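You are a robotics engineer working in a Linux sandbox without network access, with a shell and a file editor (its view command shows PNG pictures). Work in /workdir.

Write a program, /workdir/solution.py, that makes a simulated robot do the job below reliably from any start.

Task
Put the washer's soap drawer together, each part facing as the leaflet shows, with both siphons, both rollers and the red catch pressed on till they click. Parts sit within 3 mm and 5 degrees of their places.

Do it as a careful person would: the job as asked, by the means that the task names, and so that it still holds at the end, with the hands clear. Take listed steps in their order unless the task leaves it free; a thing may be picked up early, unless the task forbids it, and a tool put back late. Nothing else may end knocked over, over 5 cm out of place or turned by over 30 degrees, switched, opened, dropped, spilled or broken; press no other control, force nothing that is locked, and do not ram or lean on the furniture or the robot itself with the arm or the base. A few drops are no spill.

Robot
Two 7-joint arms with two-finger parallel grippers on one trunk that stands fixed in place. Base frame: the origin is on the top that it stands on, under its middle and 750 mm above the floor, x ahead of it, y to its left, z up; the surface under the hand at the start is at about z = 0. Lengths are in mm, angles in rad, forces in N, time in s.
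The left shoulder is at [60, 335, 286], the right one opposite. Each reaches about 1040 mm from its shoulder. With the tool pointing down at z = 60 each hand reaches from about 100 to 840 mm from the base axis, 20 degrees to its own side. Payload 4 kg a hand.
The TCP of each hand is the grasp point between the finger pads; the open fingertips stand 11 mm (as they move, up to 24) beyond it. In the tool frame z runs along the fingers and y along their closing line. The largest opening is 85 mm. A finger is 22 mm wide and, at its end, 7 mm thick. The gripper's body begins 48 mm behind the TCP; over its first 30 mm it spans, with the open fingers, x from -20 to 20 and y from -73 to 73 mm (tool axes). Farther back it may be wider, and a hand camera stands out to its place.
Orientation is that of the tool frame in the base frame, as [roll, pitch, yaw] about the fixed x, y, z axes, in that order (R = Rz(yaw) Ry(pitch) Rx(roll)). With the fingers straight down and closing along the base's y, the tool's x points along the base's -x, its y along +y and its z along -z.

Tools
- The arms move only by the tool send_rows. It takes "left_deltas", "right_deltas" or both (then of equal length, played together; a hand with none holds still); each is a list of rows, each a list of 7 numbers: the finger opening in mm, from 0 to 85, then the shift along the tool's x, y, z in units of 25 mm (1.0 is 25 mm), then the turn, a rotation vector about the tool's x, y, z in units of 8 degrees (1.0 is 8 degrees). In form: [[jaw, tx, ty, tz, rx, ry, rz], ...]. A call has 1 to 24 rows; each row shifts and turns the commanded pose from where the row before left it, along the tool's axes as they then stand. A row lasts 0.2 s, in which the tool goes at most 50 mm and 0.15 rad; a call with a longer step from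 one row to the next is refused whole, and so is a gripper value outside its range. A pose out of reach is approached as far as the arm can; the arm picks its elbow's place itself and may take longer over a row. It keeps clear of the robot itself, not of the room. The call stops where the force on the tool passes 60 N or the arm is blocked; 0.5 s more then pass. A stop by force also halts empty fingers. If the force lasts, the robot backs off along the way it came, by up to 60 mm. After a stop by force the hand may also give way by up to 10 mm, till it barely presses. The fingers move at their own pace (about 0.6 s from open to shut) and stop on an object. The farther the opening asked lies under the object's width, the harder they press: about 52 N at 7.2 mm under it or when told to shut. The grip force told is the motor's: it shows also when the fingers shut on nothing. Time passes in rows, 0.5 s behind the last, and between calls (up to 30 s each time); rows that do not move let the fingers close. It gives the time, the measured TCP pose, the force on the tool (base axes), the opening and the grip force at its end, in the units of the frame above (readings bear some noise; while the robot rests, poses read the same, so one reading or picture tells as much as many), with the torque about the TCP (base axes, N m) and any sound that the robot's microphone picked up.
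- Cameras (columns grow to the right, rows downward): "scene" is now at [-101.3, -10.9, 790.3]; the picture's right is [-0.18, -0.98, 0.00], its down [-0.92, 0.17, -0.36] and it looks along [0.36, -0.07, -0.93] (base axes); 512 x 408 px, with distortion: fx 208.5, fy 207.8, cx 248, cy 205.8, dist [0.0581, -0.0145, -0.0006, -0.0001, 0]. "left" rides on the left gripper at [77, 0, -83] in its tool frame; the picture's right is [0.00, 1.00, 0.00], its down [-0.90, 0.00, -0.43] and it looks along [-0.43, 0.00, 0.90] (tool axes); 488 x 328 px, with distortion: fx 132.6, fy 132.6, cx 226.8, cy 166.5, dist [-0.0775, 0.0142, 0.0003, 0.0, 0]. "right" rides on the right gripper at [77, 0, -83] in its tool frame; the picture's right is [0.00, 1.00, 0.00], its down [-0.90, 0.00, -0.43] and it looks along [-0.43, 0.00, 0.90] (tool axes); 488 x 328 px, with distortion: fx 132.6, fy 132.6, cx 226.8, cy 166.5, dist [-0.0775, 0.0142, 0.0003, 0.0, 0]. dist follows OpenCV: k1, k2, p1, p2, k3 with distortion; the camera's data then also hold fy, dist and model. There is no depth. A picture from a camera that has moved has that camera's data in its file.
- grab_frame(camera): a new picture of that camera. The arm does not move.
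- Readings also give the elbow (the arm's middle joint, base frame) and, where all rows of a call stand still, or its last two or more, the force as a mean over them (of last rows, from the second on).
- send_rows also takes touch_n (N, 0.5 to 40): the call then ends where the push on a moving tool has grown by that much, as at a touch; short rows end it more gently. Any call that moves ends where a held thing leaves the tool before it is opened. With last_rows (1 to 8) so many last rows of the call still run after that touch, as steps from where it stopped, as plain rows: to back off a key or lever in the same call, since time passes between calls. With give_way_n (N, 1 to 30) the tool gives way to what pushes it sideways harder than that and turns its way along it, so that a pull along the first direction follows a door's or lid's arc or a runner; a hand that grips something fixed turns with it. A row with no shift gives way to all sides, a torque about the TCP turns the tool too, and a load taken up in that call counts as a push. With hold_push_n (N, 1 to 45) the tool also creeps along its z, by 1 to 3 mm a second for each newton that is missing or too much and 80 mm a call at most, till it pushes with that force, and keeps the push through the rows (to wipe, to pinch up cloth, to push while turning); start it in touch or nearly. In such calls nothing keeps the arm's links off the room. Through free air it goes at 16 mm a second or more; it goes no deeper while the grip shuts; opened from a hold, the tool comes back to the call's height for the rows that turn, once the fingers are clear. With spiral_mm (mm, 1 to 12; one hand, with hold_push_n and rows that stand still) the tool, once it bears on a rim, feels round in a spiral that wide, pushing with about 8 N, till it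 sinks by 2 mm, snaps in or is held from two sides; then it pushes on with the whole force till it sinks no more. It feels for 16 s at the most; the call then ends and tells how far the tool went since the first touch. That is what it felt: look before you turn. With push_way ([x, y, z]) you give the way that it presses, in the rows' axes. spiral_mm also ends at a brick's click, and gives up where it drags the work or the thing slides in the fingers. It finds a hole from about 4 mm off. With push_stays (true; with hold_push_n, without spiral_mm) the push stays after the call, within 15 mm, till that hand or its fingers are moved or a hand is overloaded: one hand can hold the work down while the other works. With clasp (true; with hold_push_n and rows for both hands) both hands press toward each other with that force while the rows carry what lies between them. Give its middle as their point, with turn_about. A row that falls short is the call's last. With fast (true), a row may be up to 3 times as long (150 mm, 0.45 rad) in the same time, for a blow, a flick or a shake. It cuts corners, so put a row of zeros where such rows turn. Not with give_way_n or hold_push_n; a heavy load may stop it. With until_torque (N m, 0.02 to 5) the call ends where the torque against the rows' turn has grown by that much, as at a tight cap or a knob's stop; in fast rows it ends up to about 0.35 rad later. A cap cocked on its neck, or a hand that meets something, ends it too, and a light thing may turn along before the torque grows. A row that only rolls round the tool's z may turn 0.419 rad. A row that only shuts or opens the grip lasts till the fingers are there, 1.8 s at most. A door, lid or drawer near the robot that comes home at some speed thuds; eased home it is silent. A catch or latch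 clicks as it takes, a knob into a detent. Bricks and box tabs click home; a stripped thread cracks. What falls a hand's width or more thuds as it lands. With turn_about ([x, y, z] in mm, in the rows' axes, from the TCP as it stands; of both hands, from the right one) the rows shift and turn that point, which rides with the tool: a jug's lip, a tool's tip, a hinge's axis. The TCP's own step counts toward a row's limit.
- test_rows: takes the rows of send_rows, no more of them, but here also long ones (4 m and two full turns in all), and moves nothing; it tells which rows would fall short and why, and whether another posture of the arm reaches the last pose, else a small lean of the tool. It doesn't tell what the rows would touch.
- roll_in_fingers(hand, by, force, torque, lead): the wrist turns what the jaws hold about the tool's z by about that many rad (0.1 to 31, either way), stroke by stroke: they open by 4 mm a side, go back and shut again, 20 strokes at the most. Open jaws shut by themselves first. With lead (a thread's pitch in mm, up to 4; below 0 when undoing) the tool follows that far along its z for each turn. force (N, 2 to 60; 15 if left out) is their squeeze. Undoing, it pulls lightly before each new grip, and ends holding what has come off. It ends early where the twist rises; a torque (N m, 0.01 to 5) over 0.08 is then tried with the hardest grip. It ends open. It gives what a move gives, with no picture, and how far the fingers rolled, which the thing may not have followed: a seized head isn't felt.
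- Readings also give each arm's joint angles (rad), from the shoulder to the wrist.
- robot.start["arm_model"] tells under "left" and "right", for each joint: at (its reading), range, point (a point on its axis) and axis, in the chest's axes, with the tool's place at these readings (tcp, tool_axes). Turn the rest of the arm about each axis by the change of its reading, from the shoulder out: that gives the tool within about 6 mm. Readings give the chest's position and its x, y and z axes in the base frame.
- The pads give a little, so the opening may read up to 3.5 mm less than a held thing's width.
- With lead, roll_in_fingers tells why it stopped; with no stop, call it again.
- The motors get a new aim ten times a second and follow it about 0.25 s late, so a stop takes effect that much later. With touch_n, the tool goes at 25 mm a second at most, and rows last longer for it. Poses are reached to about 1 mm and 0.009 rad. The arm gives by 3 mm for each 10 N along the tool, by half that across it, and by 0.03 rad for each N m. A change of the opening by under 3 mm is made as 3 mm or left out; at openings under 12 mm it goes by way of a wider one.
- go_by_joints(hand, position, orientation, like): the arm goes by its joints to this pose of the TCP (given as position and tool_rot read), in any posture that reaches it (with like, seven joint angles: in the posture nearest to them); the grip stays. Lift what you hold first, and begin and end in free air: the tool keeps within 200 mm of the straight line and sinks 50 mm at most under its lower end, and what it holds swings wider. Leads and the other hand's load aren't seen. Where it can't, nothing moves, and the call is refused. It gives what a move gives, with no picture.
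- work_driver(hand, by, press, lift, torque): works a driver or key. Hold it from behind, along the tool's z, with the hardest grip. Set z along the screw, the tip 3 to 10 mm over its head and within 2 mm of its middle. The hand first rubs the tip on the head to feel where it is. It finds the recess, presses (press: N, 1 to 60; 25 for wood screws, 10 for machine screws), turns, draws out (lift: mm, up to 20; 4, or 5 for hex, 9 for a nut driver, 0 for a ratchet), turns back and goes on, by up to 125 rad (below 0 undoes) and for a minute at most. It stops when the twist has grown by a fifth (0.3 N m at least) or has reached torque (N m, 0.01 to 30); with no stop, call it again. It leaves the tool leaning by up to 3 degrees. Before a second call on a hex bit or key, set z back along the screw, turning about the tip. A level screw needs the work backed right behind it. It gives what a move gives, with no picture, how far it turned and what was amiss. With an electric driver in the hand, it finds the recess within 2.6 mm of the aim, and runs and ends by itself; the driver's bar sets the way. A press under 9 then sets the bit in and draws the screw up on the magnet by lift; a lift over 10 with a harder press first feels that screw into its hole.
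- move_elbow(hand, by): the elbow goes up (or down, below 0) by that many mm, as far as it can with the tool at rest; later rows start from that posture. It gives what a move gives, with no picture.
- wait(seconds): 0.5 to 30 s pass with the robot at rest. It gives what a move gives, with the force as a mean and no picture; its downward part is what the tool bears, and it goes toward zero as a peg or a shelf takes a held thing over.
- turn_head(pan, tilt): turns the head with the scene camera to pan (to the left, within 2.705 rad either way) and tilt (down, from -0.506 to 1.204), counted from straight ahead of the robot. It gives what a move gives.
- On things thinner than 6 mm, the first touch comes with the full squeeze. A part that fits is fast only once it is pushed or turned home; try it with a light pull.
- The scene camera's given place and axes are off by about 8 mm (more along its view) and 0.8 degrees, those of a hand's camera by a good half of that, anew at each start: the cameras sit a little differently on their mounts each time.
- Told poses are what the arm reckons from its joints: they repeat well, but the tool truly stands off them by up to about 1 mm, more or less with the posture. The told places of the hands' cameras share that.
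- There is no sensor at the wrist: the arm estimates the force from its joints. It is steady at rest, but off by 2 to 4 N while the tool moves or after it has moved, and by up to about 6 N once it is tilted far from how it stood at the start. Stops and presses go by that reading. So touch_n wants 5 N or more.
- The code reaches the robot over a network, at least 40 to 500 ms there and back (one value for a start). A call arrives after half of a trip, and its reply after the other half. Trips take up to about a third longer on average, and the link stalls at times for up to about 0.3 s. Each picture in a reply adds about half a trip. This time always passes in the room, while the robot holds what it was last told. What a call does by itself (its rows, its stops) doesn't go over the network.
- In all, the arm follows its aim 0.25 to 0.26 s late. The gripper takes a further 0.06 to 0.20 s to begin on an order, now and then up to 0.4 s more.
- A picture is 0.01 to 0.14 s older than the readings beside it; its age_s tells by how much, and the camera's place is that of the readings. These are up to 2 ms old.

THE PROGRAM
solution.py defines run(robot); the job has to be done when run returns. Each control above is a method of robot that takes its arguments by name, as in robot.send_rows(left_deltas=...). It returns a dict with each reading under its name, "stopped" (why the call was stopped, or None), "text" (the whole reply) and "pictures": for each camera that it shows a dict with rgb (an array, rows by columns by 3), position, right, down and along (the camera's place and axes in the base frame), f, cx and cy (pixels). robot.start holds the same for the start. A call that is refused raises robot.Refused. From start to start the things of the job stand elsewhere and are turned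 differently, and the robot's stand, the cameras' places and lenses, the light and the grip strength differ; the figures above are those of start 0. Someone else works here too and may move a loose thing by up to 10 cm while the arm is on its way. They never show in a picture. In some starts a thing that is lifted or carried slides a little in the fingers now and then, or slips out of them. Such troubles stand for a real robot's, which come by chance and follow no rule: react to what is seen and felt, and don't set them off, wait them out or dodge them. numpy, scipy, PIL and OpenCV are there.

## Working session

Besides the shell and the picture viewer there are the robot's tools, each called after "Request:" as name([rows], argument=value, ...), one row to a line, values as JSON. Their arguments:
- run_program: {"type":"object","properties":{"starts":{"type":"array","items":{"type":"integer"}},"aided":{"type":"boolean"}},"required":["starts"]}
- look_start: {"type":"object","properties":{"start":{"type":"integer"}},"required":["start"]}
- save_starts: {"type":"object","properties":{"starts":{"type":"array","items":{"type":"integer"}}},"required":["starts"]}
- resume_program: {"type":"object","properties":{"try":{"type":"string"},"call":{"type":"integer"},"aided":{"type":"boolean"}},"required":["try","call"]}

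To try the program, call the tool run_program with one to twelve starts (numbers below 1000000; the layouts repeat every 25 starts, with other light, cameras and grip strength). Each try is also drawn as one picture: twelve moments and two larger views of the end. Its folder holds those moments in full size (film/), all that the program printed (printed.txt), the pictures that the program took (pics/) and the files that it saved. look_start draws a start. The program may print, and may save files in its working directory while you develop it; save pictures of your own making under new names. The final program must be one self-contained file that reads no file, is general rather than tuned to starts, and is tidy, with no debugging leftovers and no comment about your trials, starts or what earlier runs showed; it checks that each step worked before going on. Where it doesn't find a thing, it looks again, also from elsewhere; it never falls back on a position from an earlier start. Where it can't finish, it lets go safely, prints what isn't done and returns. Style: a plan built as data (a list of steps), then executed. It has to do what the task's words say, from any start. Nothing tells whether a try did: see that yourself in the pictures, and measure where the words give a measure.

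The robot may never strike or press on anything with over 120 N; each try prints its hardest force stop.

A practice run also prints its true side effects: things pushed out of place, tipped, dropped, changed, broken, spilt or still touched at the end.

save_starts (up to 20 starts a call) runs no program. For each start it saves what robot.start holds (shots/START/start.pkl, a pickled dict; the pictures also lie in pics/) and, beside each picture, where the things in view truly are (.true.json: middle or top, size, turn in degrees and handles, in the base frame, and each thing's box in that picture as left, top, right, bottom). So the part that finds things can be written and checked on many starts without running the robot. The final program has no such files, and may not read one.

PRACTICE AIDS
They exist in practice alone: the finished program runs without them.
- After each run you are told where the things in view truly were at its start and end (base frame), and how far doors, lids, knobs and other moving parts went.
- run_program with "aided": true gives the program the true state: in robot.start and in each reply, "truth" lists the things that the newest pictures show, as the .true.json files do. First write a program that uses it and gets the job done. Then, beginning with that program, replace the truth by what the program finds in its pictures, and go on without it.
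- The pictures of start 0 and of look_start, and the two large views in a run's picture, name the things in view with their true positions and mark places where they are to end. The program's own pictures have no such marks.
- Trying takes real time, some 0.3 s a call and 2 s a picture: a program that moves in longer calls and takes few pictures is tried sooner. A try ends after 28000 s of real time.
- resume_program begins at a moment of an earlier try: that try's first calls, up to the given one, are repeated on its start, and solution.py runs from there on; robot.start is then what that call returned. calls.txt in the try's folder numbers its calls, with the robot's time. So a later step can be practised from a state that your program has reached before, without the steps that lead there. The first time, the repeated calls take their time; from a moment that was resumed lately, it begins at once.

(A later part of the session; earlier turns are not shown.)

```bash
cd /workdir; cat > tab.py <<'E'
import json,glob,sys,collections
T=collections.defaultdict(list)
for s in range(12,25):
    seen=set()
    for c in ('scene','left','right'):
      d=json.load(open(f'shots/{s}/pics/000_{c}.true.json'))
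      for t in d['things']:
        k=(t['name'],tuple(t.get('centre',[])))
        if k in seen: continue
        seen.add(k)
        T[t['name']].append((s,t))
for n,l in T.items():
    print(n)
    for s,t in l:
        print('  ',s,t.get('centre'),t.get('yaw'),t.get('tilt'),t.get('foot_top_z'),{k:v for k,v in t.items() if k not in('name','centre','size','yaw','tilt','foot_top_z','box')})
E
python3 tab.py | sed 's/\.0//g; s/{}//'
python3 - <<'E'
import pickle,cv2,numpy as np
ims=[]
for s in range(25):
    d=pickle.load(open(f'/workdir/shots/{s}/start.pkl','rb'))
    p=d['pictures']
    print(s,[(c,p[c]['rgb'].shape,p[c]['f'],p[c]['cx'],p[c]['cy']) for c in p], p['left']['dist'],d['left_position'],d['right_position'], d['chest position'], p['scene']['position'])
E
```

```text
soap drawer body
   12 [264, -81, 30] -106 0 [0, 60] 
   13 [326, -138, 30] -11 0 [0, 60] 
   14 [259, -122, 30] 148 0 [0, 60] 
   15 [272, -102, 30] -88 0 [0, 60] 
   16 [280, -8, 30] -61 0 [0, 60] 
   17 [310, -152, 30] 177 0 [0, 60] 
   18 [237, -93, 30] -112 0 [0, 60] 
   19 [240, -82, 30] -126 0 [0, 60] 
   20 [353, -35, 30] 174 0 [0, 60] 
   21 [362, 218, 30] 78 0 [0, 60] 
   22 [288, -138, 30] 178 0 [0, 60] 
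   23 [354, 222, 30] -92 0 [0, 60] 
   24 [275, -139, 30] -109 0 [0, 60] 
softener cover
   12 [281, 346, 22] -103 0 [12, 32] 
   13 [109, 150, 21] 27 2 [10, 33] 
   14 [302, 233, 21] -65 9 [4, 38] 
   15 [242, 261, 21] -14 2 [10, 33] 
   16 [316, 317, 22] -84 0 [12, 32] 
   17 [297, 249, 19] 101 12 [4, 34] 
   18 [331, 299, 22] -176 2 [11, 33] 
   19 [286, 281, 20] -90 13 [4, 36] 
   20 [367, 354, 22] -94 0 [12, 32] 
   21 [338, 560, 19] -100 16 [0, 37] 
   22 [309, 288, 22] -79 0 [12, 32] 
   23 [370, 552, 21] 33 2 [10, 33] 
   24 [278, 254, 22] 22 12 [0, 43] 
bleach cover
   12 [260, 222, 22] -135 2 [10, 33] 
   13 [207, 62, 22] -44 0 [12, 32] 
   14 [272, 114, 21] -141 12 [0, 42] 
   15 [263, 98, 22] 169 2 [10, 33] 
   16 [325, 228, 22] -84 0 [12, 32] 
   17 [301, 175, 20] -68 10 [4, 35] 
   18 [282, 192, 22] -92 0 [12, 32] 
   19 [257, 172, 21] 175 2 [10, 33] 
   20 [353, 244, 22] 37 2 [10, 33] 
   21 [382, 423, 22] 26 0 [12, 32] 
   22 [325, 200, 22] -79 0 [12, 32] 
   23 [343, 426, 22] -94 0 [12, 32] 
   24 [314, 139, 21] 82 10 [4, 38] 
wide gate
   12 [355, 233, 42] -103 0 [4, 79] 
   13 [277, 130, 42] -44 0 [4, 79] 
   14 [376, 162, 42] -94 0 [4, 79] 
   15 [373, 154, 42] -78 0 [4, 79] 
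   16 [423, 236, 42] -84 0 [4, 79] 
   17 [420, 138, 42] -78 0 [4, 79] 
   18 [380, 187, 42] -92 0 [4, 79] 
   19 [369, 221, 42] -86 0 [4, 79] 
   20 [458, 255, 42] -94 0 [4, 79] 
   21 [460, 403, 42] -90 0 [4, 79] 
   22 [422, 216, 42] -79 0 [4, 79] 
   23 [440, 416, 42] -94 0 [4, 79] 
   24 [416, 129, 42] -81 0 [4, 79] 
narrow gate
   12 [376, 323, 42] -103 0 [4, 79] 
   13 [212, 195, 42] -44 0 [4, 79] 
   14 [382, 254, 42] -94 0 [4, 79] 
   15 [354, 244, 42] -78 0 [4, 79] 
   16 [414, 327, 42] -84 0 [4, 79] 
   17 [401, 228, 42] -78 0 [4, 79] 
   18 [383, 279, 42] -92 0 [4, 79] 
   19 [363, 313, 42] -86 0 [4, 79] 
   20 [465, 347, 42] -94 0 [4, 79] 
   21 [460, 495, 42] -90 0 [4, 79] 
   22 [405, 306, 42] -79 0 [4, 79] 
   23 [447, 508, 42] -94 0 [4, 79] 
   24 [402, 220, 42] -81 0 [4, 79] 
drawer front panel
   12 [267, -419, 41] 2 0 [4, 78] 
   13 [662, -386, 41] 48 0 [4, 78] 
   14 [273, -460, 41] 2 0 [4, 78] 
   15 [263, -561, 41] -16 0 [4, 78] 
   16 [345, -404, 41] 17 0 [4, 78] 
   17 [308, -464, 41] -8 0 [4, 78] 
   18 [272, -399, 41] -5 0 [4, 78] 
   19 [270, -416, 41] 0 0 [4, 78] 
   20 [381, -438, 41] 1 0 [4, 78] 
   21 [368, -196, 41] -12 0 [4, 78] 
   22 [322, -483, 41] -7 0 [4, 78] 
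   23 [367, -174, 41] -1 0 [4, 78] 
   24 [324, -443, 41] 8 0 [4, 78] 
softener siphon
   12 [172, 279, 24] -103 0 [4, 44] 
   13 [144, -3, 24] -44 0 [4, 44] 
   14 [189, 175, 24] -94 0 [4, 44] 
   15 [188, 118, 24] -78 0 [4, 44] 
   16 [236, 218, 24] -84 0 [4, 44] 
   17 [235, 101, 24] -78 0 [4, 44] 
   18 [192, 195, 24] -92 0 [4, 44] 
   19 [181, 211, 24] -86 0 [4, 44] 
   20 [271, 270, 24] -94 0 [4, 44] 
   21 [272, 405, 24] -90 0 [4, 44] 
   22 [237, 183, 24] -79 0 [4, 44] 
   23 [253, 433, 24] -94 0 [4, 44] 
   24 [230, 102, 24] -81 0 [4, 44] 
bleach siphon
   12 [193, 366, 24] -103 0 [4, 44] 
   14 [194, 265, 24] -94 0 [4, 44] 
   15 [170, 206, 24] -78 0 [4, 44] 
   16 [227, 308, 24] -84 0 [4, 44] 
   17 [217, 189, 24] -78 0 [4, 44] 
   18 [195, 285, 24] -92 0 [4, 44] 
   19 [175, 301, 24] -86 0 [4, 44] 
   20 [277, 360, 24] -94 0 [4, 44] 
   21 [272, 495, 24] -90 0 [4, 44] 
   22 [220, 272, 24] -79 0 [4, 44] 
   23 [260, 523, 24] -94 0 [4, 44] 
   24 [216, 191, 24] -81 0 [4, 44] 
glide roller
   12 [184, -331, 11] -88 0 [4, 18] 
   12 [259, -328, 11] -88 0 [4, 18] 
   13 [554, -421, 11] -86 0 [4, 18] 
   13 [591, -329, 11] -42 0 [4, 18] 
   14 [191, -416, 11] -82 0 [4, 18] 
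   14 [265, -370, 11] -88 0 [4, 18] 
   15 [193, -427, 11] 117 0 [4, 18] 
   15 [283, -473, 11] -106 0 [4, 18] 
   16 [219, -326, 11] 25 0 [4, 18] 
   16 [314, -318, 11] -73 0 [4, 18] 
   17 [254, -366, 11] -60 0 [4, 18] 
   17 [315, -373, 11] -98 0 [4, 18] 
   18 [199, -302, 11] -95 0 [4, 18] 
   18 [274, -308, 11] -95 0 [4, 18] 
   19 [238, -514, 7] 134 0 [0, 14] 
   19 [265, -325, 11] -90 0 [4, 18] 
   20 [282, -386, 11] -60 0 [4, 18] 
   20 [375, -347, 11] -89 0 [4, 18] 
   21 [287, -113, 11] 65 0 [4, 18] 
   21 [382, -107, 11] -102 0 [4, 18] 
   22 [257, -359, 11] -150 0 [4, 18] 
   22 [329, -393, 11] -97 0 [4, 18] 
   23 [309, -109, 11] -14 0 [4, 18] 
   23 [364, -83, 11] -91 0 [4, 18] 
   24 [237, -400, 11] -6 0 [4, 18] 
   24 [307, -354, 11] -82 0 [4, 18] 
release catch
   12 [336, -326, 19] -88 0 [4, 34] 
   13 [643, -272, 19] -42 0 [4, 34] 
   14 [342, -367, 19] -88 0 [4, 34] 
   15 [357, -494, 19] -106 0 [4, 34] 
   16 [387, -296, 19] -73 0 [4, 34] 
   17 [392, -384, 19] -98 0 [4, 34] 
   18 [351, -315, 19] -95 0 [4, 34] 
   19 [342, -325, 19] -90 0 [4, 34] 
   20 [452, -346, 19] -89 0 [4, 34] 
   21 [457, -123, 19] -102 0 [4, 34] 
   22 [405, -403, 19] -97 0 [4, 34] 
   23 [441, -85, 19] -91 0 [4, 34] 
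   24 [383, -343, 19] -82 0 [4, 34] 
soap drawer leaflet
   12 [536, -61, 133] -90 0 [0, 265] 
   13 [555, 60, 133] -45 0 [0, 265] 
   14 [532, -163, 133] -90 0 [0, 265] 
   15 [528, -147, 133] -91 0 [0, 265] 
   16 [585, 0, 133] -90 0 [0, 265] 
   17 [580, -68, 133] -90 0 [0, 265] 
   18 [535, -50, 133] -90 0 [0, 265] 
   19 [526, -20, 133] -87 0 [0, 265] 
   20 [629, -88, 133] -90 0 [0, 265] 
   21 [635, 150, 133] -90 0 [0, 265] 
   22 [579, -94, 133] -90 0 [0, 265] 
   23 [625, 175, 133] -92 0 [0, 265] 
   24 [578, -109, 133] -90 0 [0, 265] 
soap drawer insert tray
   12 [270, 302, 10] -103 0 [0, 20] 
   14 [281, 215, 10] -94 0 [0, 20] 
   15 [267, 180, 10] -78 0 [0, 20] 
   16 [321, 272, 10] -84 0 [0, 20] 
   17 [314, 164, 10] -78 0 [0, 20] 
   18 [284, 237, 10] -92 0 [0, 20] 
   20 [364, 309, 10] -94 0 [0, 20] 
   21 [362, 450, 10] -90 0 [0, 20] 
   22 [317, 244, 10] -79 0 [0, 20] 
   23 [346, 471, 10] -94 0 [0, 20] 
   24 [312, 160, 10] -81 0 [0, 20] 
soap drawer trim tray
   12 [266, -383, 6] -88 0 [0, 12] 
   13 [635, -362, 6] -42 0 [0, 12] 
   14 [272, -424, 6] -88 0 [0, 12] 
   15 [273, -527, 6] -106 0 [0, 12] 
   16 [335, -370, 6] -73 0 [0, 12] 
   17 [313, -428, 6] -98 0 [0, 12] 
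   18 [275, -363, 6] -95 0 [0, 12] 
   19 [270, -380, 6] -90 0 [0, 12] 
   20 [380, -402, 6] -89 0 [0, 12] 
   21 [375, -162, 6] -102 0 [0, 12] 
   22 [327, -448, 6] -97 0 [0, 12] 
   23 [368, -138, 6] -91 0 [0, 12] 
   24 [319, -407, 6] -82 0 [0, 12] 
spray bottle trigger
   15 [400, -798, 97] None None None {'handles': [[400, -791, 92]], 'moves': 'turns', 'axis': [-1, 0, 0], 'pivot': [400, -803, 120], 'now': -0, 'shut_open': [0, 20]}
   24 [450, -749, 97] None None None {'handles': [[450, -742, 92]], 'moves': 'turns', 'axis': [-1, 0, 0], 'pivot': [450, -753, 120], 'now': -0, 'shut_open': [0, 20]}
0 [('scene', (408, 512, 3), 208.5, 248.0, 205.8), ('right', (328, 488, 3), 132.6, 226.8, 166.5), ('left', (328, 488, 3), 132.6, 226.8, 166.5)] [-0.0775  0.0142  0.0003  0.      0.    ] [437.7, 141.2, 345.3] [463.5, -283.5, 256.4] [-0.2, 0.1, 285.9] [-101.3  -10.9  790.3]
1 [('scene', (408, 512, 3), 229.7, 248.0, 205.8), ('right', (328, 488, 3), 132.6, 226.8, 166.5), ('left', (328, 488, 3), 132.6, 226.8, 166.5)] [-0.0775  0.0142  0.0003  0.      0.    ] [452.4, 82.7, 346.4] [454.0, -298.8, 329.4] [0.1, -0.0, 285.9] [-89.8 -11.7 799.6]
2 [('scene', (408, 512, 3), 206.2, 248.0, 205.8), ('right', (328, 488, 3), 132.6, 226.8, 166.5), ('left', (328, 488, 3), 132.6, 226.8, 166.5)] [-0.0775  0.0142  0.0003  0.      0.    ] [458.9, -26.0, 363.0] [402.9, -364.6, 321.1] [-0.0, 0.1, 285.9] [-93.9 -25.4 799.3]
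3 [('scene', (408, 512, 3), 258.5, 248.0, 205.8), ('right', (328, 488, 3), 132.6, 226.8, 166.5), ('left', (328, 488, 3), 132.6, 226.8, 166.5)] [-0.0775  0.0142  0.0003  0.      0.    ] [446.3, 109.9, 312.2] [461.9, -288.2, 282.1] [-0.1, -0.0, 285.7] [-92.5 -16.6 798.2]
4 [('scene', (408, 512, 3), 291.1, 248.0, 205.8), ('right', (328, 488, 3), 132.6, 226.8, 166.5), ('left', (328, 488, 3), 132.6, 226.8, 166.5)] [-0.0775  0.0142  0.0003  0.      0.    ] [454.1, 75.2, 341.9] [463.8, -283.2, 323.7] [-0.0, 0.1, 285.8] [-2169.5 -5065.3  1228.7]
5 [('scene', (408, 512, 3), 237.7, 248.0, 205.8), ('right', (328, 488, 3), 132.6, 226.8, 166.5), ('left', (328, 488, 3), 132.6, 226.8, 166.5)] [-0.0775  0.0142  0.0003  0.      0.    ] [457.2, 49.8, 362.7] [346.4, -302.2, 355.8] [0.2, 0.1, 285.8] [-90.4 -12.6 799.2]
6 [('scene', (408, 512, 3), 208.5, 248.0, 205.8), ('right', (328, 488, 3), 132.6, 226.8, 166.5), ('left', (328, 488, 3), 132.6, 226.8, 166.5)] [-0.0775  0.0142  0.0003  0.      0.    ] [361.4, 104.7, 346.7] [457.4, -294.1, 341.4] [0.0, -0.0, 285.7] [-91.6 -14.1 798.3]
7 [('scene', (408, 512, 3), 214.2, 248.0, 205.8), ('right', (328, 488, 3), 132.6, 226.8, 166.5), ('left', (328, 488, 3), 132.6, 226.8, 166.5)] [-0.0775  0.0142  0.0003  0.      0.    ] [458.1, 48.3, 362.5] [481.6, -402.3, 302.3] [-0.1, -0.1, 285.8] [-80.7 -21.2 811.6]
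8 [('scene', (408, 512, 3), 235.8, 248.0, 205.8), ('right', (328, 488, 3), 132.6, 226.8, 166.5), ('left', (328, 488, 3), 132.6, 226.8, 166.5)] [-0.0775  0.0142  0.0003  0.      0.    ] [438.8, 138.6, 286.3] [486.7, -242.1, 284.8] [0.0, -0.1, 285.9] [-98.5   7.  791.8]
9 [('scene', (408, 512, 3), 240.6, 248.0, 205.8), ('right', (328, 488, 3), 132.6, 226.8, 166.5), ('left', (328, 488, 3), 132.6, 226.8, 166.5)] [-0.0775  0.0142  0.0003  0.      0.    ] [455.1, 67.1, 276.6] [468.2, -490.3, 271.1] [-0.2, -0.3, 285.7] [-100.5   -6.   790.3]
10 [('scene', (408, 512, 3), 213.1, 248.0, 205.8), ('right', (328, 488, 3), 132.6, 226.8, 166.5), ('left', (328, 488, 3), 132.6, 226.8, 166.5)] [-0.0775  0.0142  0.0003  0.      0.    ] [454.4, 68.7, 274.0] [459.4, -290.9, 343.0] [-0.1, 0.0, 285.7] [-101.9  -13.9  790.2]
11 [('scene', (408, 512, 3), 243.3, 248.0, 205.8), ('right', (328, 488, 3), 132.6, 226.8, 166.5), ('left', (328, 488, 3), 132.6, 226.8, 166.5)] [-0.0775  0.0142  0.0003  0.      0.    ] [427.5, 169.7, 361.9] [493.3, -228.4, 317.4] [0.1, -0.2, 286.0] [-100.4   -2.3  790.2]
12 [('scene', (408, 512, 3), 220.7, 248.0, 205.8), ('right', (328, 488, 3), 132.6, 226.8, 166.5), ('left', (328, 488, 3), 132.6, 226.8, 166.5)] [-0.0775  0.0142  0.0003  0.      0.    ] [421.5, 185.1, 309.7] [486.5, -242.6, 308.7] [0.2, 0.0, 285.8] [-90.2  -5.4 798.6]
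13 [('scene', (408, 512, 3), 255.6, 248.0, 205.8), ('right', (328, 488, 3), 132.6, 226.8, 166.5), ('left', (328, 488, 3), 132.6, 226.8, 166.5)] [-0.0775  0.0142  0.0003  0.      0.    ] [537.3, 85.2, 284.6] [423.2, -340.6, 331.3] [-0.0, -0.0, 285.7] [ 2026.8 -4926.1   856.1]
14 [('scene', (408, 512, 3), 198.5, 248.0, 205.8), ('right', (328, 488, 3), 132.6, 226.8, 166.5), ('left', (328, 488, 3), 132.6, 226.8, 166.5)] [-0.0775  0.0142  0.0003  0.      0.    ] [451.3, 87.9, 318.7] [433.0, -328.7, 263.3] [0.2, -0.1, 285.8] [-87.8 -28.9 806.4]
15 [('scene', (408, 512, 3), 201.6, 248.0, 205.8), ('right', (328, 488, 3), 132.6, 226.8, 166.5), ('left', (328, 488, 3), 132.6, 226.8, 166.5)] [-0.0775  0.0142  0.0003  0.      0.    ] [459.1, -10.7, 362.1] [475.0, -506.5, 322.3] [0.0, 0.0, 285.9] [-96.  -22.9 796.7]
16 [('scene', (408, 512, 3), 239.2, 248.0, 205.8), ('right', (328, 488, 3), 132.6, 226.8, 166.5), ('left', (328, 488, 3), 132.6, 226.8, 166.5)] [-0.0775  0.0142  0.0003  0.      0.    ] [411.7, 204.6, 300.9] [496.5, -219.5, 279.4] [0.2, 0.1, 285.9] [-101.2  -10.5  790.2]
17 [('scene', (408, 512, 3), 248.9, 248.0, 205.8), ('right', (328, 488, 3), 132.6, 226.8, 166.5), ('left', (328, 488, 3), 132.6, 226.8, 166.5)] [-0.0775  0.0142  0.0003  0.      0.    ] [368.8, 71.0, 339.5] [449.3, -305.4, 319.7] [0.1, 0.1, 285.7] [-88.  -14.5 801.9]
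18 [('scene', (408, 512, 3), 191.3, 248.0, 205.8), ('right', (328, 488, 3), 132.6, 226.8, 166.5), ('left', (328, 488, 3), 132.6, 226.8, 166.5)] [-0.0775  0.0142  0.0003  0.      0.    ] [425.3, 174.9, 260.0] [413.1, -202.2, 353.9] [-0.0, -0.0, 285.8] [-96.2  -9.5 793.8]
19 [('scene', (408, 512, 3), 221.3, 248.0, 205.8), ('right', (328, 488, 3), 132.6, 226.8, 166.5), ('left', (328, 488, 3), 132.6, 226.8, 166.5)] [-0.0775  0.0142  0.0003  0.      0.    ] [456.1, 58.9, 363.4] [479.4, -255.7, 313.4] [-0.0, 0.1, 285.7] [-101.    -9.1  790.2]
20 [('scene', (408, 512, 3), 241.2, 248.0, 205.8), ('right', (328, 488, 3), 132.6, 226.8, 166.5), ('left', (328, 488, 3), 132.6, 226.8, 166.5)] [-0.0775  0.0142  0.0003  0.      0.    ] [436.5, 144.1, 333.6] [497.1, -220.7, 263.9] [0.1, -0.0, 286.0] [-86.8  -5.  801.8]
21 [('scene', (408, 512, 3), 207.8, 248.0, 205.8), ('right', (328, 488, 3), 132.6, 226.8, 166.5), ('left', (328, 488, 3), 132.6, 226.8, 166.5)] [-0.0775  0.0142  0.0003  0.      0.    ] [399.7, 483.3, 311.5] [452.1, 84.8, 310.3] [0.1, 0.1, 285.8] [-91.   24.7 801.6]
22 [('scene', (408, 512, 3), 238.3, 248.0, 205.8), ('right', (328, 488, 3), 132.6, 226.8, 166.5), ('left', (328, 488, 3), 132.6, 226.8, 166.5)] [-0.0775  0.0142  0.0003  0.      0.    ] [445.5, 112.0, 311.1] [401.8, -223.8, 359.4] [0.0, -0.1, 285.6] [-89.8 -13.5 800. ]
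23 [('scene', (408, 512, 3), 258.9, 248.0, 205.8), ('right', (328, 488, 3), 132.6, 226.8, 166.5), ('left', (328, 488, 3), 132.6, 226.8, 166.5)] [-0.0775  0.0142  0.0003  0.      0.    ] [378.9, 558.4, 330.1] [376.1, 3.1, 300.2] [0.0, -0.1, 285.9] [-87.8  20.4 803.5]
24 [('scene', (408, 512, 3), 246.1, 248.0, 205.8), ('right', (328, 488, 3), 132.6, 226.8, 166.5), ('left', (328, 488, 3), 132.6, 226.8, 166.5)] [-0.0775  0.0142  0.0003  0.      0.    ] [451.1, 88.4, 282.3] [505.4, -460.9, 289.9] [0.1, 0.0, 285.8] [-99.1  -8.2 791.5]
```

```bash
cd /workdir; mkdir -p v; python3 - <<'E'
import pickle,cv2,numpy as np
ims=[]
for s in range(25):
    d=pickle.load(open(f'/workdir/shots/{s}/start.pkl','rb'))
    p=d['pictures']['scene']
    im=p['rgb'][:,:,::-1].copy()
    cv2.putText(im,str(s),(5,30),0,1,(0,255,0),2)
    ims.append(im)
    if s in(4,13): print(d['text'],{k:v for k,v in p.items() if k!='rgb'})
cv2.imwrite('v/a.png',np.vstack([np.hstack(ims[i*3:i*3+3]) for i in range(3)]))
cv2.imwrite('v/b.png',np.vstack([np.hstack([ims[j] for j in r]) for r in ((13,15,16),(19,21,23))]))
E
```

```text
time_s: 0.0
left_position: [454.1, 75.2, 341.9]
left_tool_rot: [3.14, 0.003, 3.14]
left_contact_force: [0.0, 0.0, 0.0]
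left_wrist_torque: [0.0, 0.0, 0.0]
left_width: 85.3
left_grip_force: 0.1
left_joint angles: [0.356, 0.403, -0.347, 1.265, 0.138, 1.496, 2.456]
left_elbow: [214.9, 279.1, 674.1]
right_position: [463.8, -283.2, 323.7]
right_tool_rot: [3.141, 0.0, 3.14]
right_contact_force: [0.0, 0.0, 0.0]
right_wrist_torque: [0.0, 0.0, 0.0]
right_width: 85.3
right_grip_force: 0.0
right_joint angles: [-0.716, 0.592, -1.422, 1.506, 0.585, 1.543, 2.447]
right_elbow: [226.1, -489.0, 639.0]
chest position: [-0.0, 0.1, 285.8]
chest axes: [[1.0, -0.0004, 0.0], [0.0004, 1.0, 0.0], [0.0, 0.0, 1.0]] {'position': array([-2169.5, -5065.3,  1228.7]), 'right': array([0.9948, 0.1021, 0.    ]), 'down': array([ 0.0232, -0.2259, -0.9739]), 'along': array([-0.0994,  0.9688, -0.2271]), 'f': 291.1, 'cx': 248.0, 'cy': 205.8, 'fy': 290.1, 'dist': array([ 0.0581, -0.0145, -0.0006, -0.0001,  0.    ]), 'model': 'radial', 'age_s': 0.024}
time_s: 0.0
left_position: [537.3, 85.2, 284.6]
left_tool_rot: [-3.142, 0.002, -3.14]
left_contact_force: [0.0, 0.0, 0.0]
left_wrist_torque: [0.0, 0.0, 0.0]
left_width: 85.3
left_grip_force: 0.1
left_joint angles: [0.213, 0.618, -0.506, 1.141, 0.288, 1.447, 2.466]
left_elbow: [297.0, 284.8, 630.7]
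right_position: [423.2, -340.6, 331.3]
right_tool_rot: [3.14, 0.0, -3.141]
right_contact_force: [0.0, 0.0, 0.0]
right_wrist_torque: [0.0, 0.0, 0.0]
right_width: 85.3
right_grip_force: 0.1
right_joint angles: [-1.011, 0.579, -1.609, 1.611, 0.578, 1.557, 2.527]
right_elbow: [169.9, -527.1, 641.2]
chest position: [-0.0, -0.0, 285.7]
chest axes: [[1.0, 0.0002, 0.0], [-0.0002, 1.0, 0.0], [0.0, 0.0, 1.0]] {'position': array([ 2026.8, -4926.1,   856.1]), 'right': array([0.591 , 0.8067, 0.    ]), 'down': array([ 0.1349, -0.0988, -0.9859]), 'along': array([-0.7953,  0.5827, -0.1672]), 'f': 255.6, 'cx': 248.0, 'cy': 205.8, 'fy': 254.7, 'dist': array([ 0.0581, -0.0145, -0.0006, -0.0001,  0.    ]), 'model': 'radial', 'age_s': 0.039}
```

View /workdir/v/a.png

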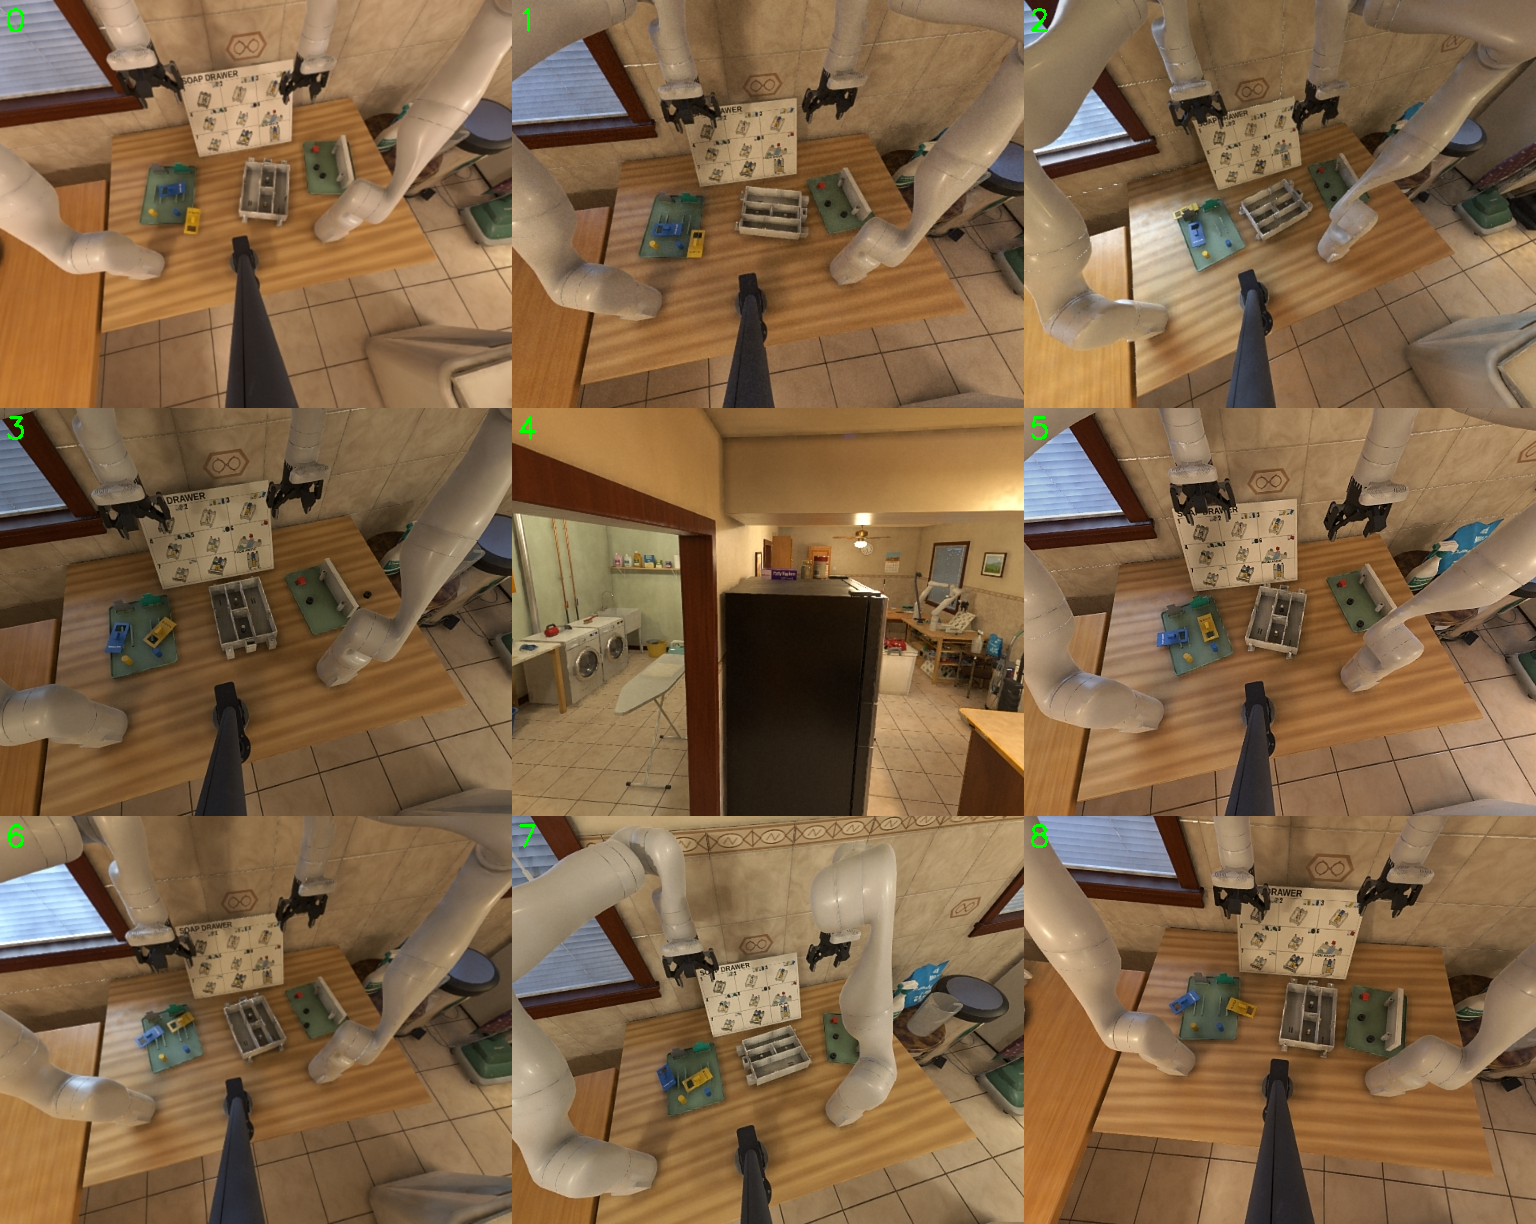

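View /workdir/v/b.png

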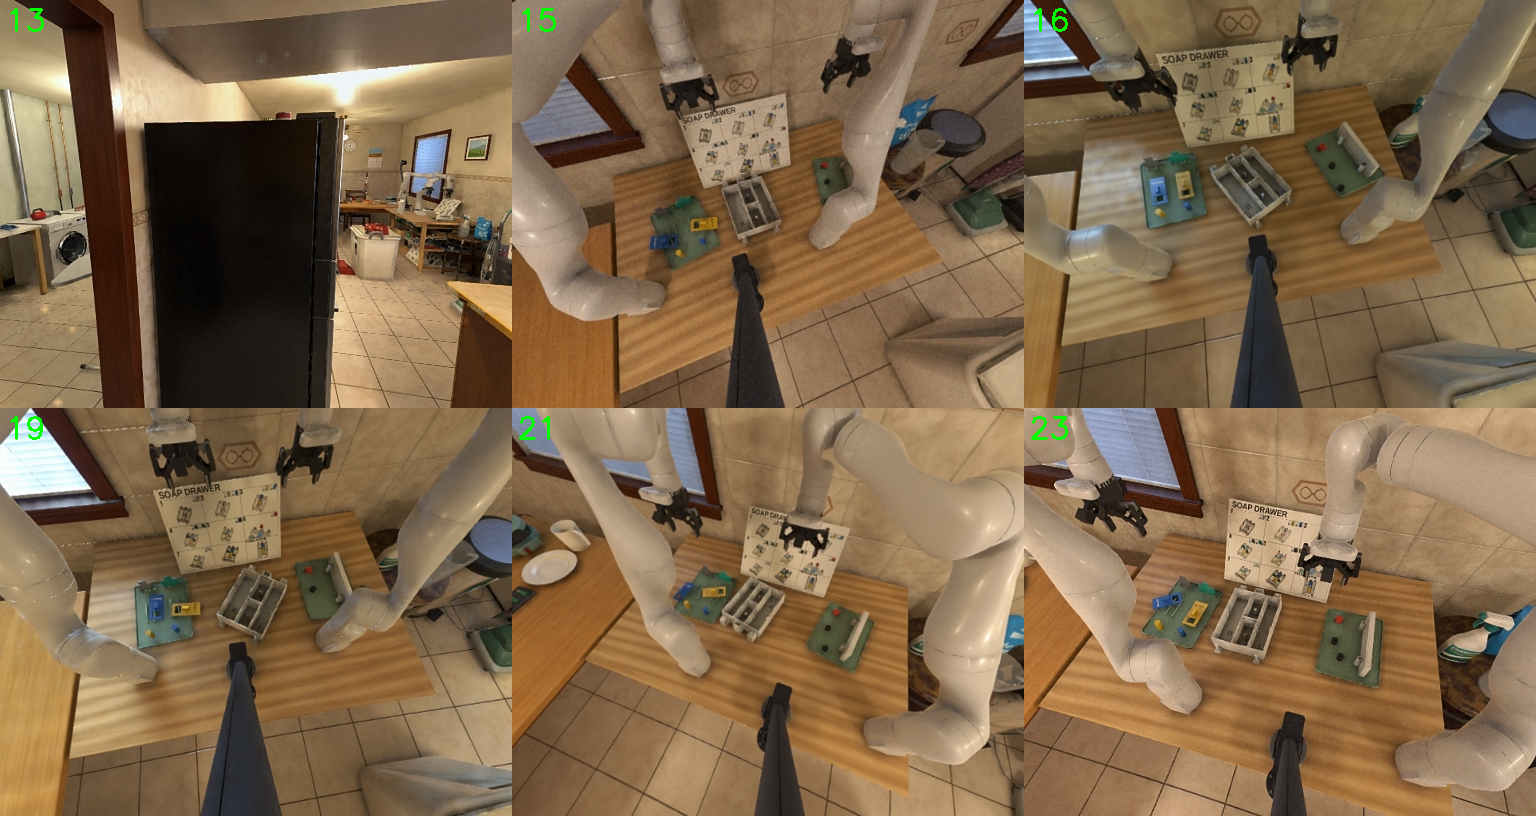

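```bash
cd /workdir; cat > lib0.py <<'E'
import numpy as np, cv2, pickle, time
from scipy.spatial.transform import Rotation as Rot
def rpy(r): return Rot.from_euler('xyz', r).as_matrix()
def Rz(a): return Rot.from_euler('z', a, degrees=True).as_matrix()
def Ry(a): return Rot.from_euler('y', a, degrees=True).as_matrix()
def Rx(a): return Rot.from_euler('x', a, degrees=True).as_matrix()
DOWN = np.diag([-1., 1., -1.])
CAM_AT = np.array([77., 0, -83])
CAM_AX = np.array([[0, 1, 0], [-.9023, 0, -.4312], [-.4312, 0, .9023]]).T
class Bot:
    def __init__(s, robot):
        s.r = robot; s.last = dict(robot.start); s.n = 0
        s.jaw = {h: min(85., robot.start[h + '_width']) for h in ('left', 'right')}
    def pose(s, h):
        return np.array(s.last[h + '_position'], float), rpy(s.last[h + '_tool_rot'])
    def take(s, r):
        s.last.update(r); return r
    def rows(s, h, p, R, jaw, step=40., turn=0.14, start=None):
        p0, R0 = start or s.pose(h)
        rv = Rot.from_matrix(R0.T @ R).as_rotvec()
        n = int(max(1, np.ceil(np.linalg.norm(p - p0) / step), np.ceil(np.linalg.norm(rv) / turn)))
        out = []
        for i in range(n):
            Ri = R0 @ Rot.from_rotvec(rv * i / n).as_matrix()
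            out.append([float(jaw), *map(float, Ri.T @ (p - p0) / n / 25), *map(float, np.degrees(rv / n) / 8)])
        return out
    def go(s, h, p, R=None, jaw=None, step=40., **kw):
        if jaw is not None: s.jaw[h] = jaw
        if R is None: R = s.pose(h)[1]
        p = np.array(p, float)
        rows = s.rows(h, p, R, s.jaw[h], step)
        for i in range(0, len(rows), 24):
            r = s.take(s.r.send_rows(**{h + '_deltas': rows[i:i + 24]}, **kw))
            if r['stopped']: print('STOP', r['stopped']); break
        p1, R1 = s.pose(h)
        print(h, 'go', p.round(1), 'err', (p1 - p).round(1), np.degrees(Rot.from_matrix(R1 @ R.T).as_rotvec()).round(1), 'F', r[h + '_contact_force'], 'w', r[h + '_width'], 't', r['time_s'], list(r.get('pictures', {})))
        return r
    def snap(s, h, tag=''):
        r = s.take(s.r.grab_frame(camera=h))
        d = dict(r['pictures'][h]); d['reply'] = {k: v for k, v in r.items() if k != 'pictures'}; d['hand'] = h
        pickle.dump(d, open(f'snap_{s.n:03d}_{tag}.pkl', 'wb')); s.n += 1
        return d
E
cat > main.py <<'E'
def run(robot):
    b = Bot(robot)
    print([m for m in dir(robot) if not m.startswith('_')])
    T = {t['name']: t for t in robot.start['truth']} if isinstance(robot.start['truth'], list) else robot.start['truth']
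    print(type(robot.start['truth']), list(T))
    r = b.go('left', [400, 350, 330])
    print(r['text']); print({k: v for k, v in r.items() if k not in ('pictures', 'text')})
    # leaflet
    n = np.array([-0.81, 0, 0.59]); up = np.array([0.59, 0, 0.81]); c = np.array([585, -100, 133.])
    R = Ry(-20) @ DOWN
    b.go('right', [380, -100, 300], R)
    b.snap('right', 'leaf')
    for v in (85, -10, -95):
        for y in (135, 0, -135):
            q = c + up * (v + 25) + [0, y, 0]
            b.go('right', q + n * 55, R)
            b.snap('right', 'leaf')
    b.go('right', [380, -100, 300], DOWN)
E
cat lib0.py main.py > solution.py
```

```text
(no output)
```

Request:
run_program(starts=[0], aided=true)

```text
start 0: the program ran to its end; ended at 30 s after 22 calls; force stops 0; side effects: none; picture: runs/004_start0/film.png
truly, at the start (base frame, mm): soap drawer body middle [260.0, -134.0, 30.0], turned -107.0 degrees; softener cover middle [344.0, 235.0, 22.0], turned 180.0 degrees; bleach cover middle [193.0, 165.0, 19.0], turned -103.0 degrees; wide gate middle [420.0, 186.0, 42.0], turned -100.0 degrees; narrow gate middle [436.0, 276.0, 42.0], turned -100.0 degrees; drawer front panel middle [316.0, -466.0, 41.0], turned -11.0 degrees; softener siphon middle [235.0, 221.0, 24.0], turned -100.0 degrees; bleach siphon middle [251.0, 309.0, 24.0], turned -100.0 degrees; glide roller middle [284.0, -388.0, 11.0], turned -5.0 degrees; glide roller middle [329.0, -376.0, 11.0], turned -101.0 degrees; release catch middle [405.0, -391.0, 19.0], turned -101.0 degrees; soap drawer leaflet middle [585.0, -100.0, 133.0], turned -90.0 degrees; soap drawer trim tray middle [323.0, -431.0, 6.0], turned -101.0 degrees; soap drawer insert tray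 middle [332.0, 249.0, 10.0], turned -100.0 degrees
truly, at the end (base frame, mm): soap drawer body middle [260.0, -134.0, 30.0], turned -107.0 degrees; softener cover middle [344.0, 235.0, 22.0], turned 180.0 degrees; bleach cover middle [193.0, 165.0, 19.0], turned -103.0 degrees; wide gate middle [420.0, 186.0, 42.0], turned -100.0 degrees; narrow gate middle [436.0, 276.0, 42.0], turned -100.0 degrees; drawer front panel middle [316.0, -466.0, 41.0], turned -11.0 degrees; softener siphon middle [235.0, 221.0, 24.0], turned -100.0 degrees; bleach siphon middle [251.0, 309.0, 24.0], turned -100.0 degrees; glide roller middle [284.0, -388.0, 11.0], turned -5.0 degrees; glide roller middle [329.0, -376.0, 11.0], turned -101.0 degrees; release catch middle [405.0, -391.0, 19.0], turned -101.0 degrees; soap drawer leaflet middle [585.0, -100.0, 133.0], turned -90.0 degrees; soap drawer insert tray middle [332.0, 249.0, 10.0], turned -100.0 degrees; soap drawer trim tray middle [323.0, -431.0, 6.0], turned -101.0 degrees
5.0], 'yaw': -100.0, 'tilt': 0, 'foot_top_z': [4.0, 79.0]}, {'name': 'drawer front panel', 'centre': [316.0, -466.0, 41.0], 'size': [210.0, 37.0, 74.0], 'yaw': -11.0, 'tilt': 0, 'foot_top_z': [4.0, 78.0]}, {'name': 'softener siphon', 'centre': [235.0, 221.0, 24.0], 'size': [19.0, 19.0, 40.0], 'yaw': -100.0, 'tilt': 0, 'foot_top_z': [4.0, 44.0]}, {'name': 'bleach siphon', 'centre': [251.0, 309.0, 24.0], 'size': [19.0, 19.0, 40.0], 'yaw': -100.0, 'tilt': 0, 'foot_top_z': [4.0, 44.0]}, {'name': 'glide roller', 'centre': [284.0, -388.0, 11.0], 'size': [24.0, 24.0, 14.0], 'yaw': -5.0, 'tilt': 0, 'foot_top_z': [4.0, 18.0]}, {'name': 'glide roller', 'centre': [329.0, -376.0, 11.0], 'size': [24.0, 24.0, 14.0], 'yaw': -101.0, 'tilt': 0, 'foot_top_z': [4.0, 18.0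]}, {'name': 'release catch', 'centre': [405.0, -391.0, 19.0], 'size': [24.0, 28.0, 30.0], 'yaw': -101.0, 'tilt': 0, 'foot_top_z': [4.0, 34.0]}, {'name': 'soap drawer leaflet', 'centre': [585.0, -100.0, 133.0], 'size': [420.0, 193.0, 265.0], 'yaw': -90.0, 'tilt': 0, 'foot_top_z': [0.0, 265.0]}, {'name': 'soap drawer trim tray', 'centre': [323.0, -431.0, 6.0], 'size': [200.0, 260.0, 12.0], 'yaw': -101.0, 'tilt': 0, 'foot_top_z': [0.0, 12.0]}, {'name': 'soap drawer insert tray', 'centre': [332.0, 249.0, 10.0], 'size': [200.0, 260.0, 20.0], 'yaw': -100.0, 'tilt': 0, 'foot_top_z': [0.0, 20.0]}]}
right go [ 380. -100.  300.] err [-0.5 -0.2  0.5] [-0.1  0.1 -0.2] F [0.3, -0.4, 3.0] w 85.2 t 4.2 []
right go [605.4  35.  254.6] err [-0.1  0.9  0.5] [-0.1  0.1  0.3] F [1.5, -1.4, 2.3] w 85.2 t 7.4 []
right go [ 605.4 -100.   254.6] err [-0.2 -1.   0.4] [ 0.1 -0.2 -0.1] F [0.1, 0.9, 2.2] w 85.2 t 9.2 []
right go [ 605.4 -235.   254.6] err [-0.1  1.6 -1.4] [ 0.1  0.1 -0.1] F [2.4, 0.8, 1.7] w 85.2 t 11.8 []
right go [549.3  35.  177.6] err [ 0.4 -1.7  1.1] [ 0.2  0.  -0. ] F [0.6, 1.1, 2.8] w 85.2 t 15.2 []
right go [ 549.3 -100.   177.6] err [-0.4  0.4  0.2] [0.3 0.  0.1] F [-0.8, 0.7, 1.7] w 85.2 t 16.9 []
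right go [ 549.3 -235.   177.6] err [0.6 0.9 0.8] [-0.2  0.   0.1] F [0.5, 0.9, 2.4] w 85.2 t 19.4 []
right go [499.2  35.  108.8] err [ 1.2 -1.6 -1.8] [-0.2  0.1  0. ] F [-0.3, -1.3, 1.1] w 85.2 t 22.8 []
right go [ 499.2 -100.   108.8] err [-1.   0.   0.8] [-0.1  0.  -0.1] F [0.5, 0.0, 1.9] w 85.2 t 24.7 []
right go [ 499.2 -235.   108.8] err [ 0.1  1.7 -0.5] [ 0.1 -0.1 -0.2] F [1.2, -0.3, 1.1] w 85.2 t 27.4 []
right go [ 380. -100.  300.] err [-0.9 -0.5 -0.2] [-0.1 -0.   0.2] F [-0.3, -1.2, 0.9] w 85.2 t 29.7 []
```

```bash
cd /workdir; ls . runs/004_start0 runs/004_start0/*/; cut -c1-1500 runs/004_start0/printed.txt | head -40; cat runs/004_start0/calls.txt | head -8 | cut -c1-300
```

```text
.:
lib0.py
main.py
pics
runs
shots
solution.py
start0
tab.py
v

runs/004_start0:
calls.txt
film
film.png
pics
printed.txt
snap_000_leaf.pkl
snap_001_leaf.pkl
snap_002_leaf.pkl
snap_003_leaf.pkl
snap_004_leaf.pkl
snap_005_leaf.pkl
snap_006_leaf.pkl
snap_007_leaf.pkl
snap_008_leaf.pkl
snap_009_leaf.pkl
solution.py

runs/004_start0/film/:
00_0s.png
01_0s.png
02_7s.png
03_7s.png
04_15s.png
05_15s.png
06_23s.png
07_23s.png
08_30s.png
09_30s.png
10_30s.png
11_30s.png

runs/004_start0/pics/:
000_left.json
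000_left.png
000_right.json
000_right.png
000_scene.json
000_scene.png
003_right.json
003_right.png
006_right.json
006_right.png
008_right.json
008_right.png
010_right.json
010_right.png
013_right.json
013_right.png
015_right.json
015_right.png
017_right.json
017_right.png
020_right.json
020_right.png
022_right.json
022_right.png
024_right.json
024_right.png
['Refused', 'start']
<class 'list'> ['soap drawer body', 'softener cover', 'bleach cover', 'wide gate', 'narrow gate', 'drawer front panel', 'softener siphon', 'bleach siphon', 'glide roller', 'release catch', 'soap drawer leaflet', 'soap drawer trim tray', 'soap drawer insert tray']
left go [400. 350. 330.] err [-0.6  0.1  0.8] [-0.1 -0.1 -0.1] F [0.5, -2.3, 0.9] w 85.2 t 2.2 []
time_s: 2.2
left_position: [399.4, 350.1, 330.8]
left_tool_rot: [-3.14, 0.002, 3.14]
left_contact_force: [0.5, -2.3, 0.9]
left_wrist_torque: [0.33, -0.19, -0.03]
left_width: 85.2
left_grip_force: 0.0
left_joint angles: [-0.892, 0.159, -0.955, 1.681, 0.131, 1.368, 3.06]
left_elbow: [92.1, 383.0, 701.9]
right_position: [463.5, -283.5, 256.3]
right_tool_rot: [-3.14, 0.002, -3.14]
right_contact_force: [0.1, -0.2, -0.5]
right_wrist_torque: [0.04, -0.01, 0.04]
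right_width: 85.2
right_grip_force: 0.1
right_joint angles: [-0.721, 0.73, -1.477, 1.669, 0.735, 1.436, 2.297]
right_elbow: [260.0, -520.0, 604.0]
left joints allow a turn about the tool's z of: [0.0, -6.109]
chest position: [-0.2, 0.1, 285.9]
chest axes: [[1.0, 0.0, 0.0], [0.0, 1.0, 0.0], [0.0, 0.0, 1.0]]
head pan, tilt: [-0.183, 1.201]
{'stopped': None, 'time_s': 2.2, 'left_position': [399.4, 350.1, 330.8], 'left_tool_rot': [-3.14, 0.002, 3.14], 'left_contact_force': [0.5, -2.3, 0.9], 'left_wrist_torque': [0.33, -0.19, -0.03], 'left_width': 85.2, 'left_grip_force': 0.0, 'left_joint angles': [-0.892, 0.159, -0.955, 1.681, 0.131, 1.368, 3.06], 'left_elbow': [92.1, 383.0, 701.9], 'right_position': [463.5, -283.5, 256.3], 'right_tool_rot': [-3.14, 0.002, -3.14], 'right_contact_force': [0.1, -0.2, -0.5], 'right_wrist_torque': [0.04, -0.01, 0.04], 'right_width': 85.2, 'right_grip_force': 0.1, 'right_joint angles': [-0.721, 0.73, -1.477, 1.669, 0.735, 1.436, 2.297], 'right_elbow': [260.0, -520.0, 604.0], "left joints allow a turn about the tool's z of": [0.0, -6.109], 'chest position': [-0.2, 0.1, 285.9], 'chest axes': [[1.0, 0.0, 0.0], [0.0, 1.0, 0.0], [0.0, 0.0, 1.0]], 'head pan, tilt': [-0.183, 1.201], 'truth': [{'name': 'soap drawer body', 'centre': [260.0, -134.0, 30.0], 'size': [180.0, 272.0, 60.0], 'yaw': -107.0, 'tilt': 0, 'foot_top_z': [0.0, 60.0]}, {'name': 'softener cover', 'centre': [344.0, 235.0, 22.0], 'size': [51.0, 104.0, 20.0], 'yaw': 180.0, 'tilt': 0, 'foot_top_z': [12.0, 32.0]}, {'name': 'bleach cover', 'centre': [193.0, 165.0, 19.0], 'size': [51.0, 104.0, 20.0], 'yaw': -103.0, 'tilt': 20, 'foot_top_z': [0.0, 38.0]}, {'name': 'wide gate', 'centre': [420.0, 186.0, 42.0], 'size': [64.0, 4.0, 75.0], 'yaw': -100.0, 'tilt': 0, 'foot_top_z': [4.0, 79.0]}, {'name':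 'narrow gate', 'centre': [436.0, 276.
right go [ 380. -100.  300.] err [-0.5 -0.2  0.5] [-0.1  0.1 -0.2] F [0.3, -0.4, 3.0] w 85.2 t 4.2 []
right go [605.4  35.  254.6] err [-0.1  0.9  0.5] [-0.1  0.1  0.3] F [1.5, -1.4, 2.3] w 85.2 t 7.4 []
right go [ 605.4 -100.   254.6] err [-0.2 -1.   0.4] [ 0.1 -0.2 -0.1] F [0.1, 0.9, 2.2] w 85.2 t 9.2 []
right go [ 605.4 -235.   254.6] err [-0.1  1.6 -1.4] [ 0.1  0.1 -0.1] F [2.4, 0.8, 1.7] w 85.2 t 11.8 []
right go [549.3  35.  177.6] err [ 0.4 -1.7  1.1] [ 0.2  0.  -0. ] F [0.6, 1.1, 2.8] w 85.2 t 15.2 []
right go [ 549.3 -100.   177.6] err [-0.4  0.4  0.2] [0.3 0.  0.1] F [-0.8, 0.7, 1.7] w 85.2 t 16.9 []
right go [ 549.3 -235.   177.6] err [0.6 0.9 0.8] [-0.2  0.   0.1] F [0.5, 0.9, 2.4] w 85.2 t 19.4 []
right go [499.2  35.  108.8] err [ 1.2 -1.6 -1.8] [-0.2  0.1  0. ] F [-0.3, -1.3, 1.1] w 85.2 t 22.8 []
right go [ 499.2 -100.   108.8] err [-1.   0.   0.8] [-0.1  0.  -0.1] F [0.5, 0.0, 1.9] w 85.2 t 24.7 []
right go [ 499.2 -235.   108.8] err [ 0.1  1.7 -0.5] [ 0.1 -0.1 -0.2] F [1.2, -0.3, 1.1] w 85.2 t 27.4 []
right go [ 380. -100.  300.] err [-0.9 -0.5 -0.2] [-0.1 -0.   0.2] F [-0.3, -1.2, 0.9] w 85.2 t 29.7 []
1 2.2 s send_rows
2 4.2 s send_rows
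3 4.4 s grab_frame
4 7.4 s send_rows
5 7.5 s grab_frame
6 9.2 s send_rows
7 9.4 s grab_frame
8 11.8 s send_rows
```

```bash
cd /workdir; cat > tools.py <<'E'
import numpy as np, cv2, pickle, glob
def load(d, pat='*'):
    return [pickle.load(open(f, 'rb')) for f in sorted(glob.glob(f'{d}/snap_{pat}.pkl'))]
def proj(c, P):
    P = np.asarray(P, float) - c['position']
    x, y, z = P @ c['right'], P @ c['down'], P @ c['along']
    x = x / z; y = y / z; k1, k2, p1, p2, k3 = c['dist']; r2 = x * x + y * y
    g = 1 + k1 * r2 + k2 * r2 * r2
    xd = x * g + 2 * p1 * x * y + p2 * (r2 + 2 * x * x); yd = y * g + p1 * (r2 + 2 * y * y) + 2 * p2 * x * y
    return np.stack([c['f'] * xd + c['cx'], c['fy'] * yd + c['cy']], -1)
def rect(c, o, u, v, w, h, s):
    a, b = np.meshgrid((np.arange(int(w * s)) + .5) / s - w / 2, (np.arange(int(h * s)) + .5) / s - h / 2)
    P = np.asarray(o) + a[..., None] * np.asarray(u) + b[..., None] * np.asarray(v)
    q = proj(c, P).astype(np.float32)
    return cv2.remap(c['rgb'][:, :, ::-1], q[..., 0], q[..., 1], cv2.INTER_CUBIC)
def grid(ims, n):
    ims = list(ims)
    while len(ims) % n: ims.append(np.zeros_like(ims[0]))
    return np.vstack([np.hstack(ims[i:i + n]) for i in range(0, len(ims), n)])
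E
python3 - <<'E'
from tools import *
S=load('runs/004_start0')
cv2.imwrite('v/a.png',grid([s['rgb'][::-1,::-1,::-1] for s in S[1:]],3))
cv2.imwrite('v/b.png',cv2.resize(S[0]['rgb'][::-1,::-1,::-1],None,fx=3,fy=3,interpolation=cv2.INTER_CUBIC))
E
```

```text
(no output)
```

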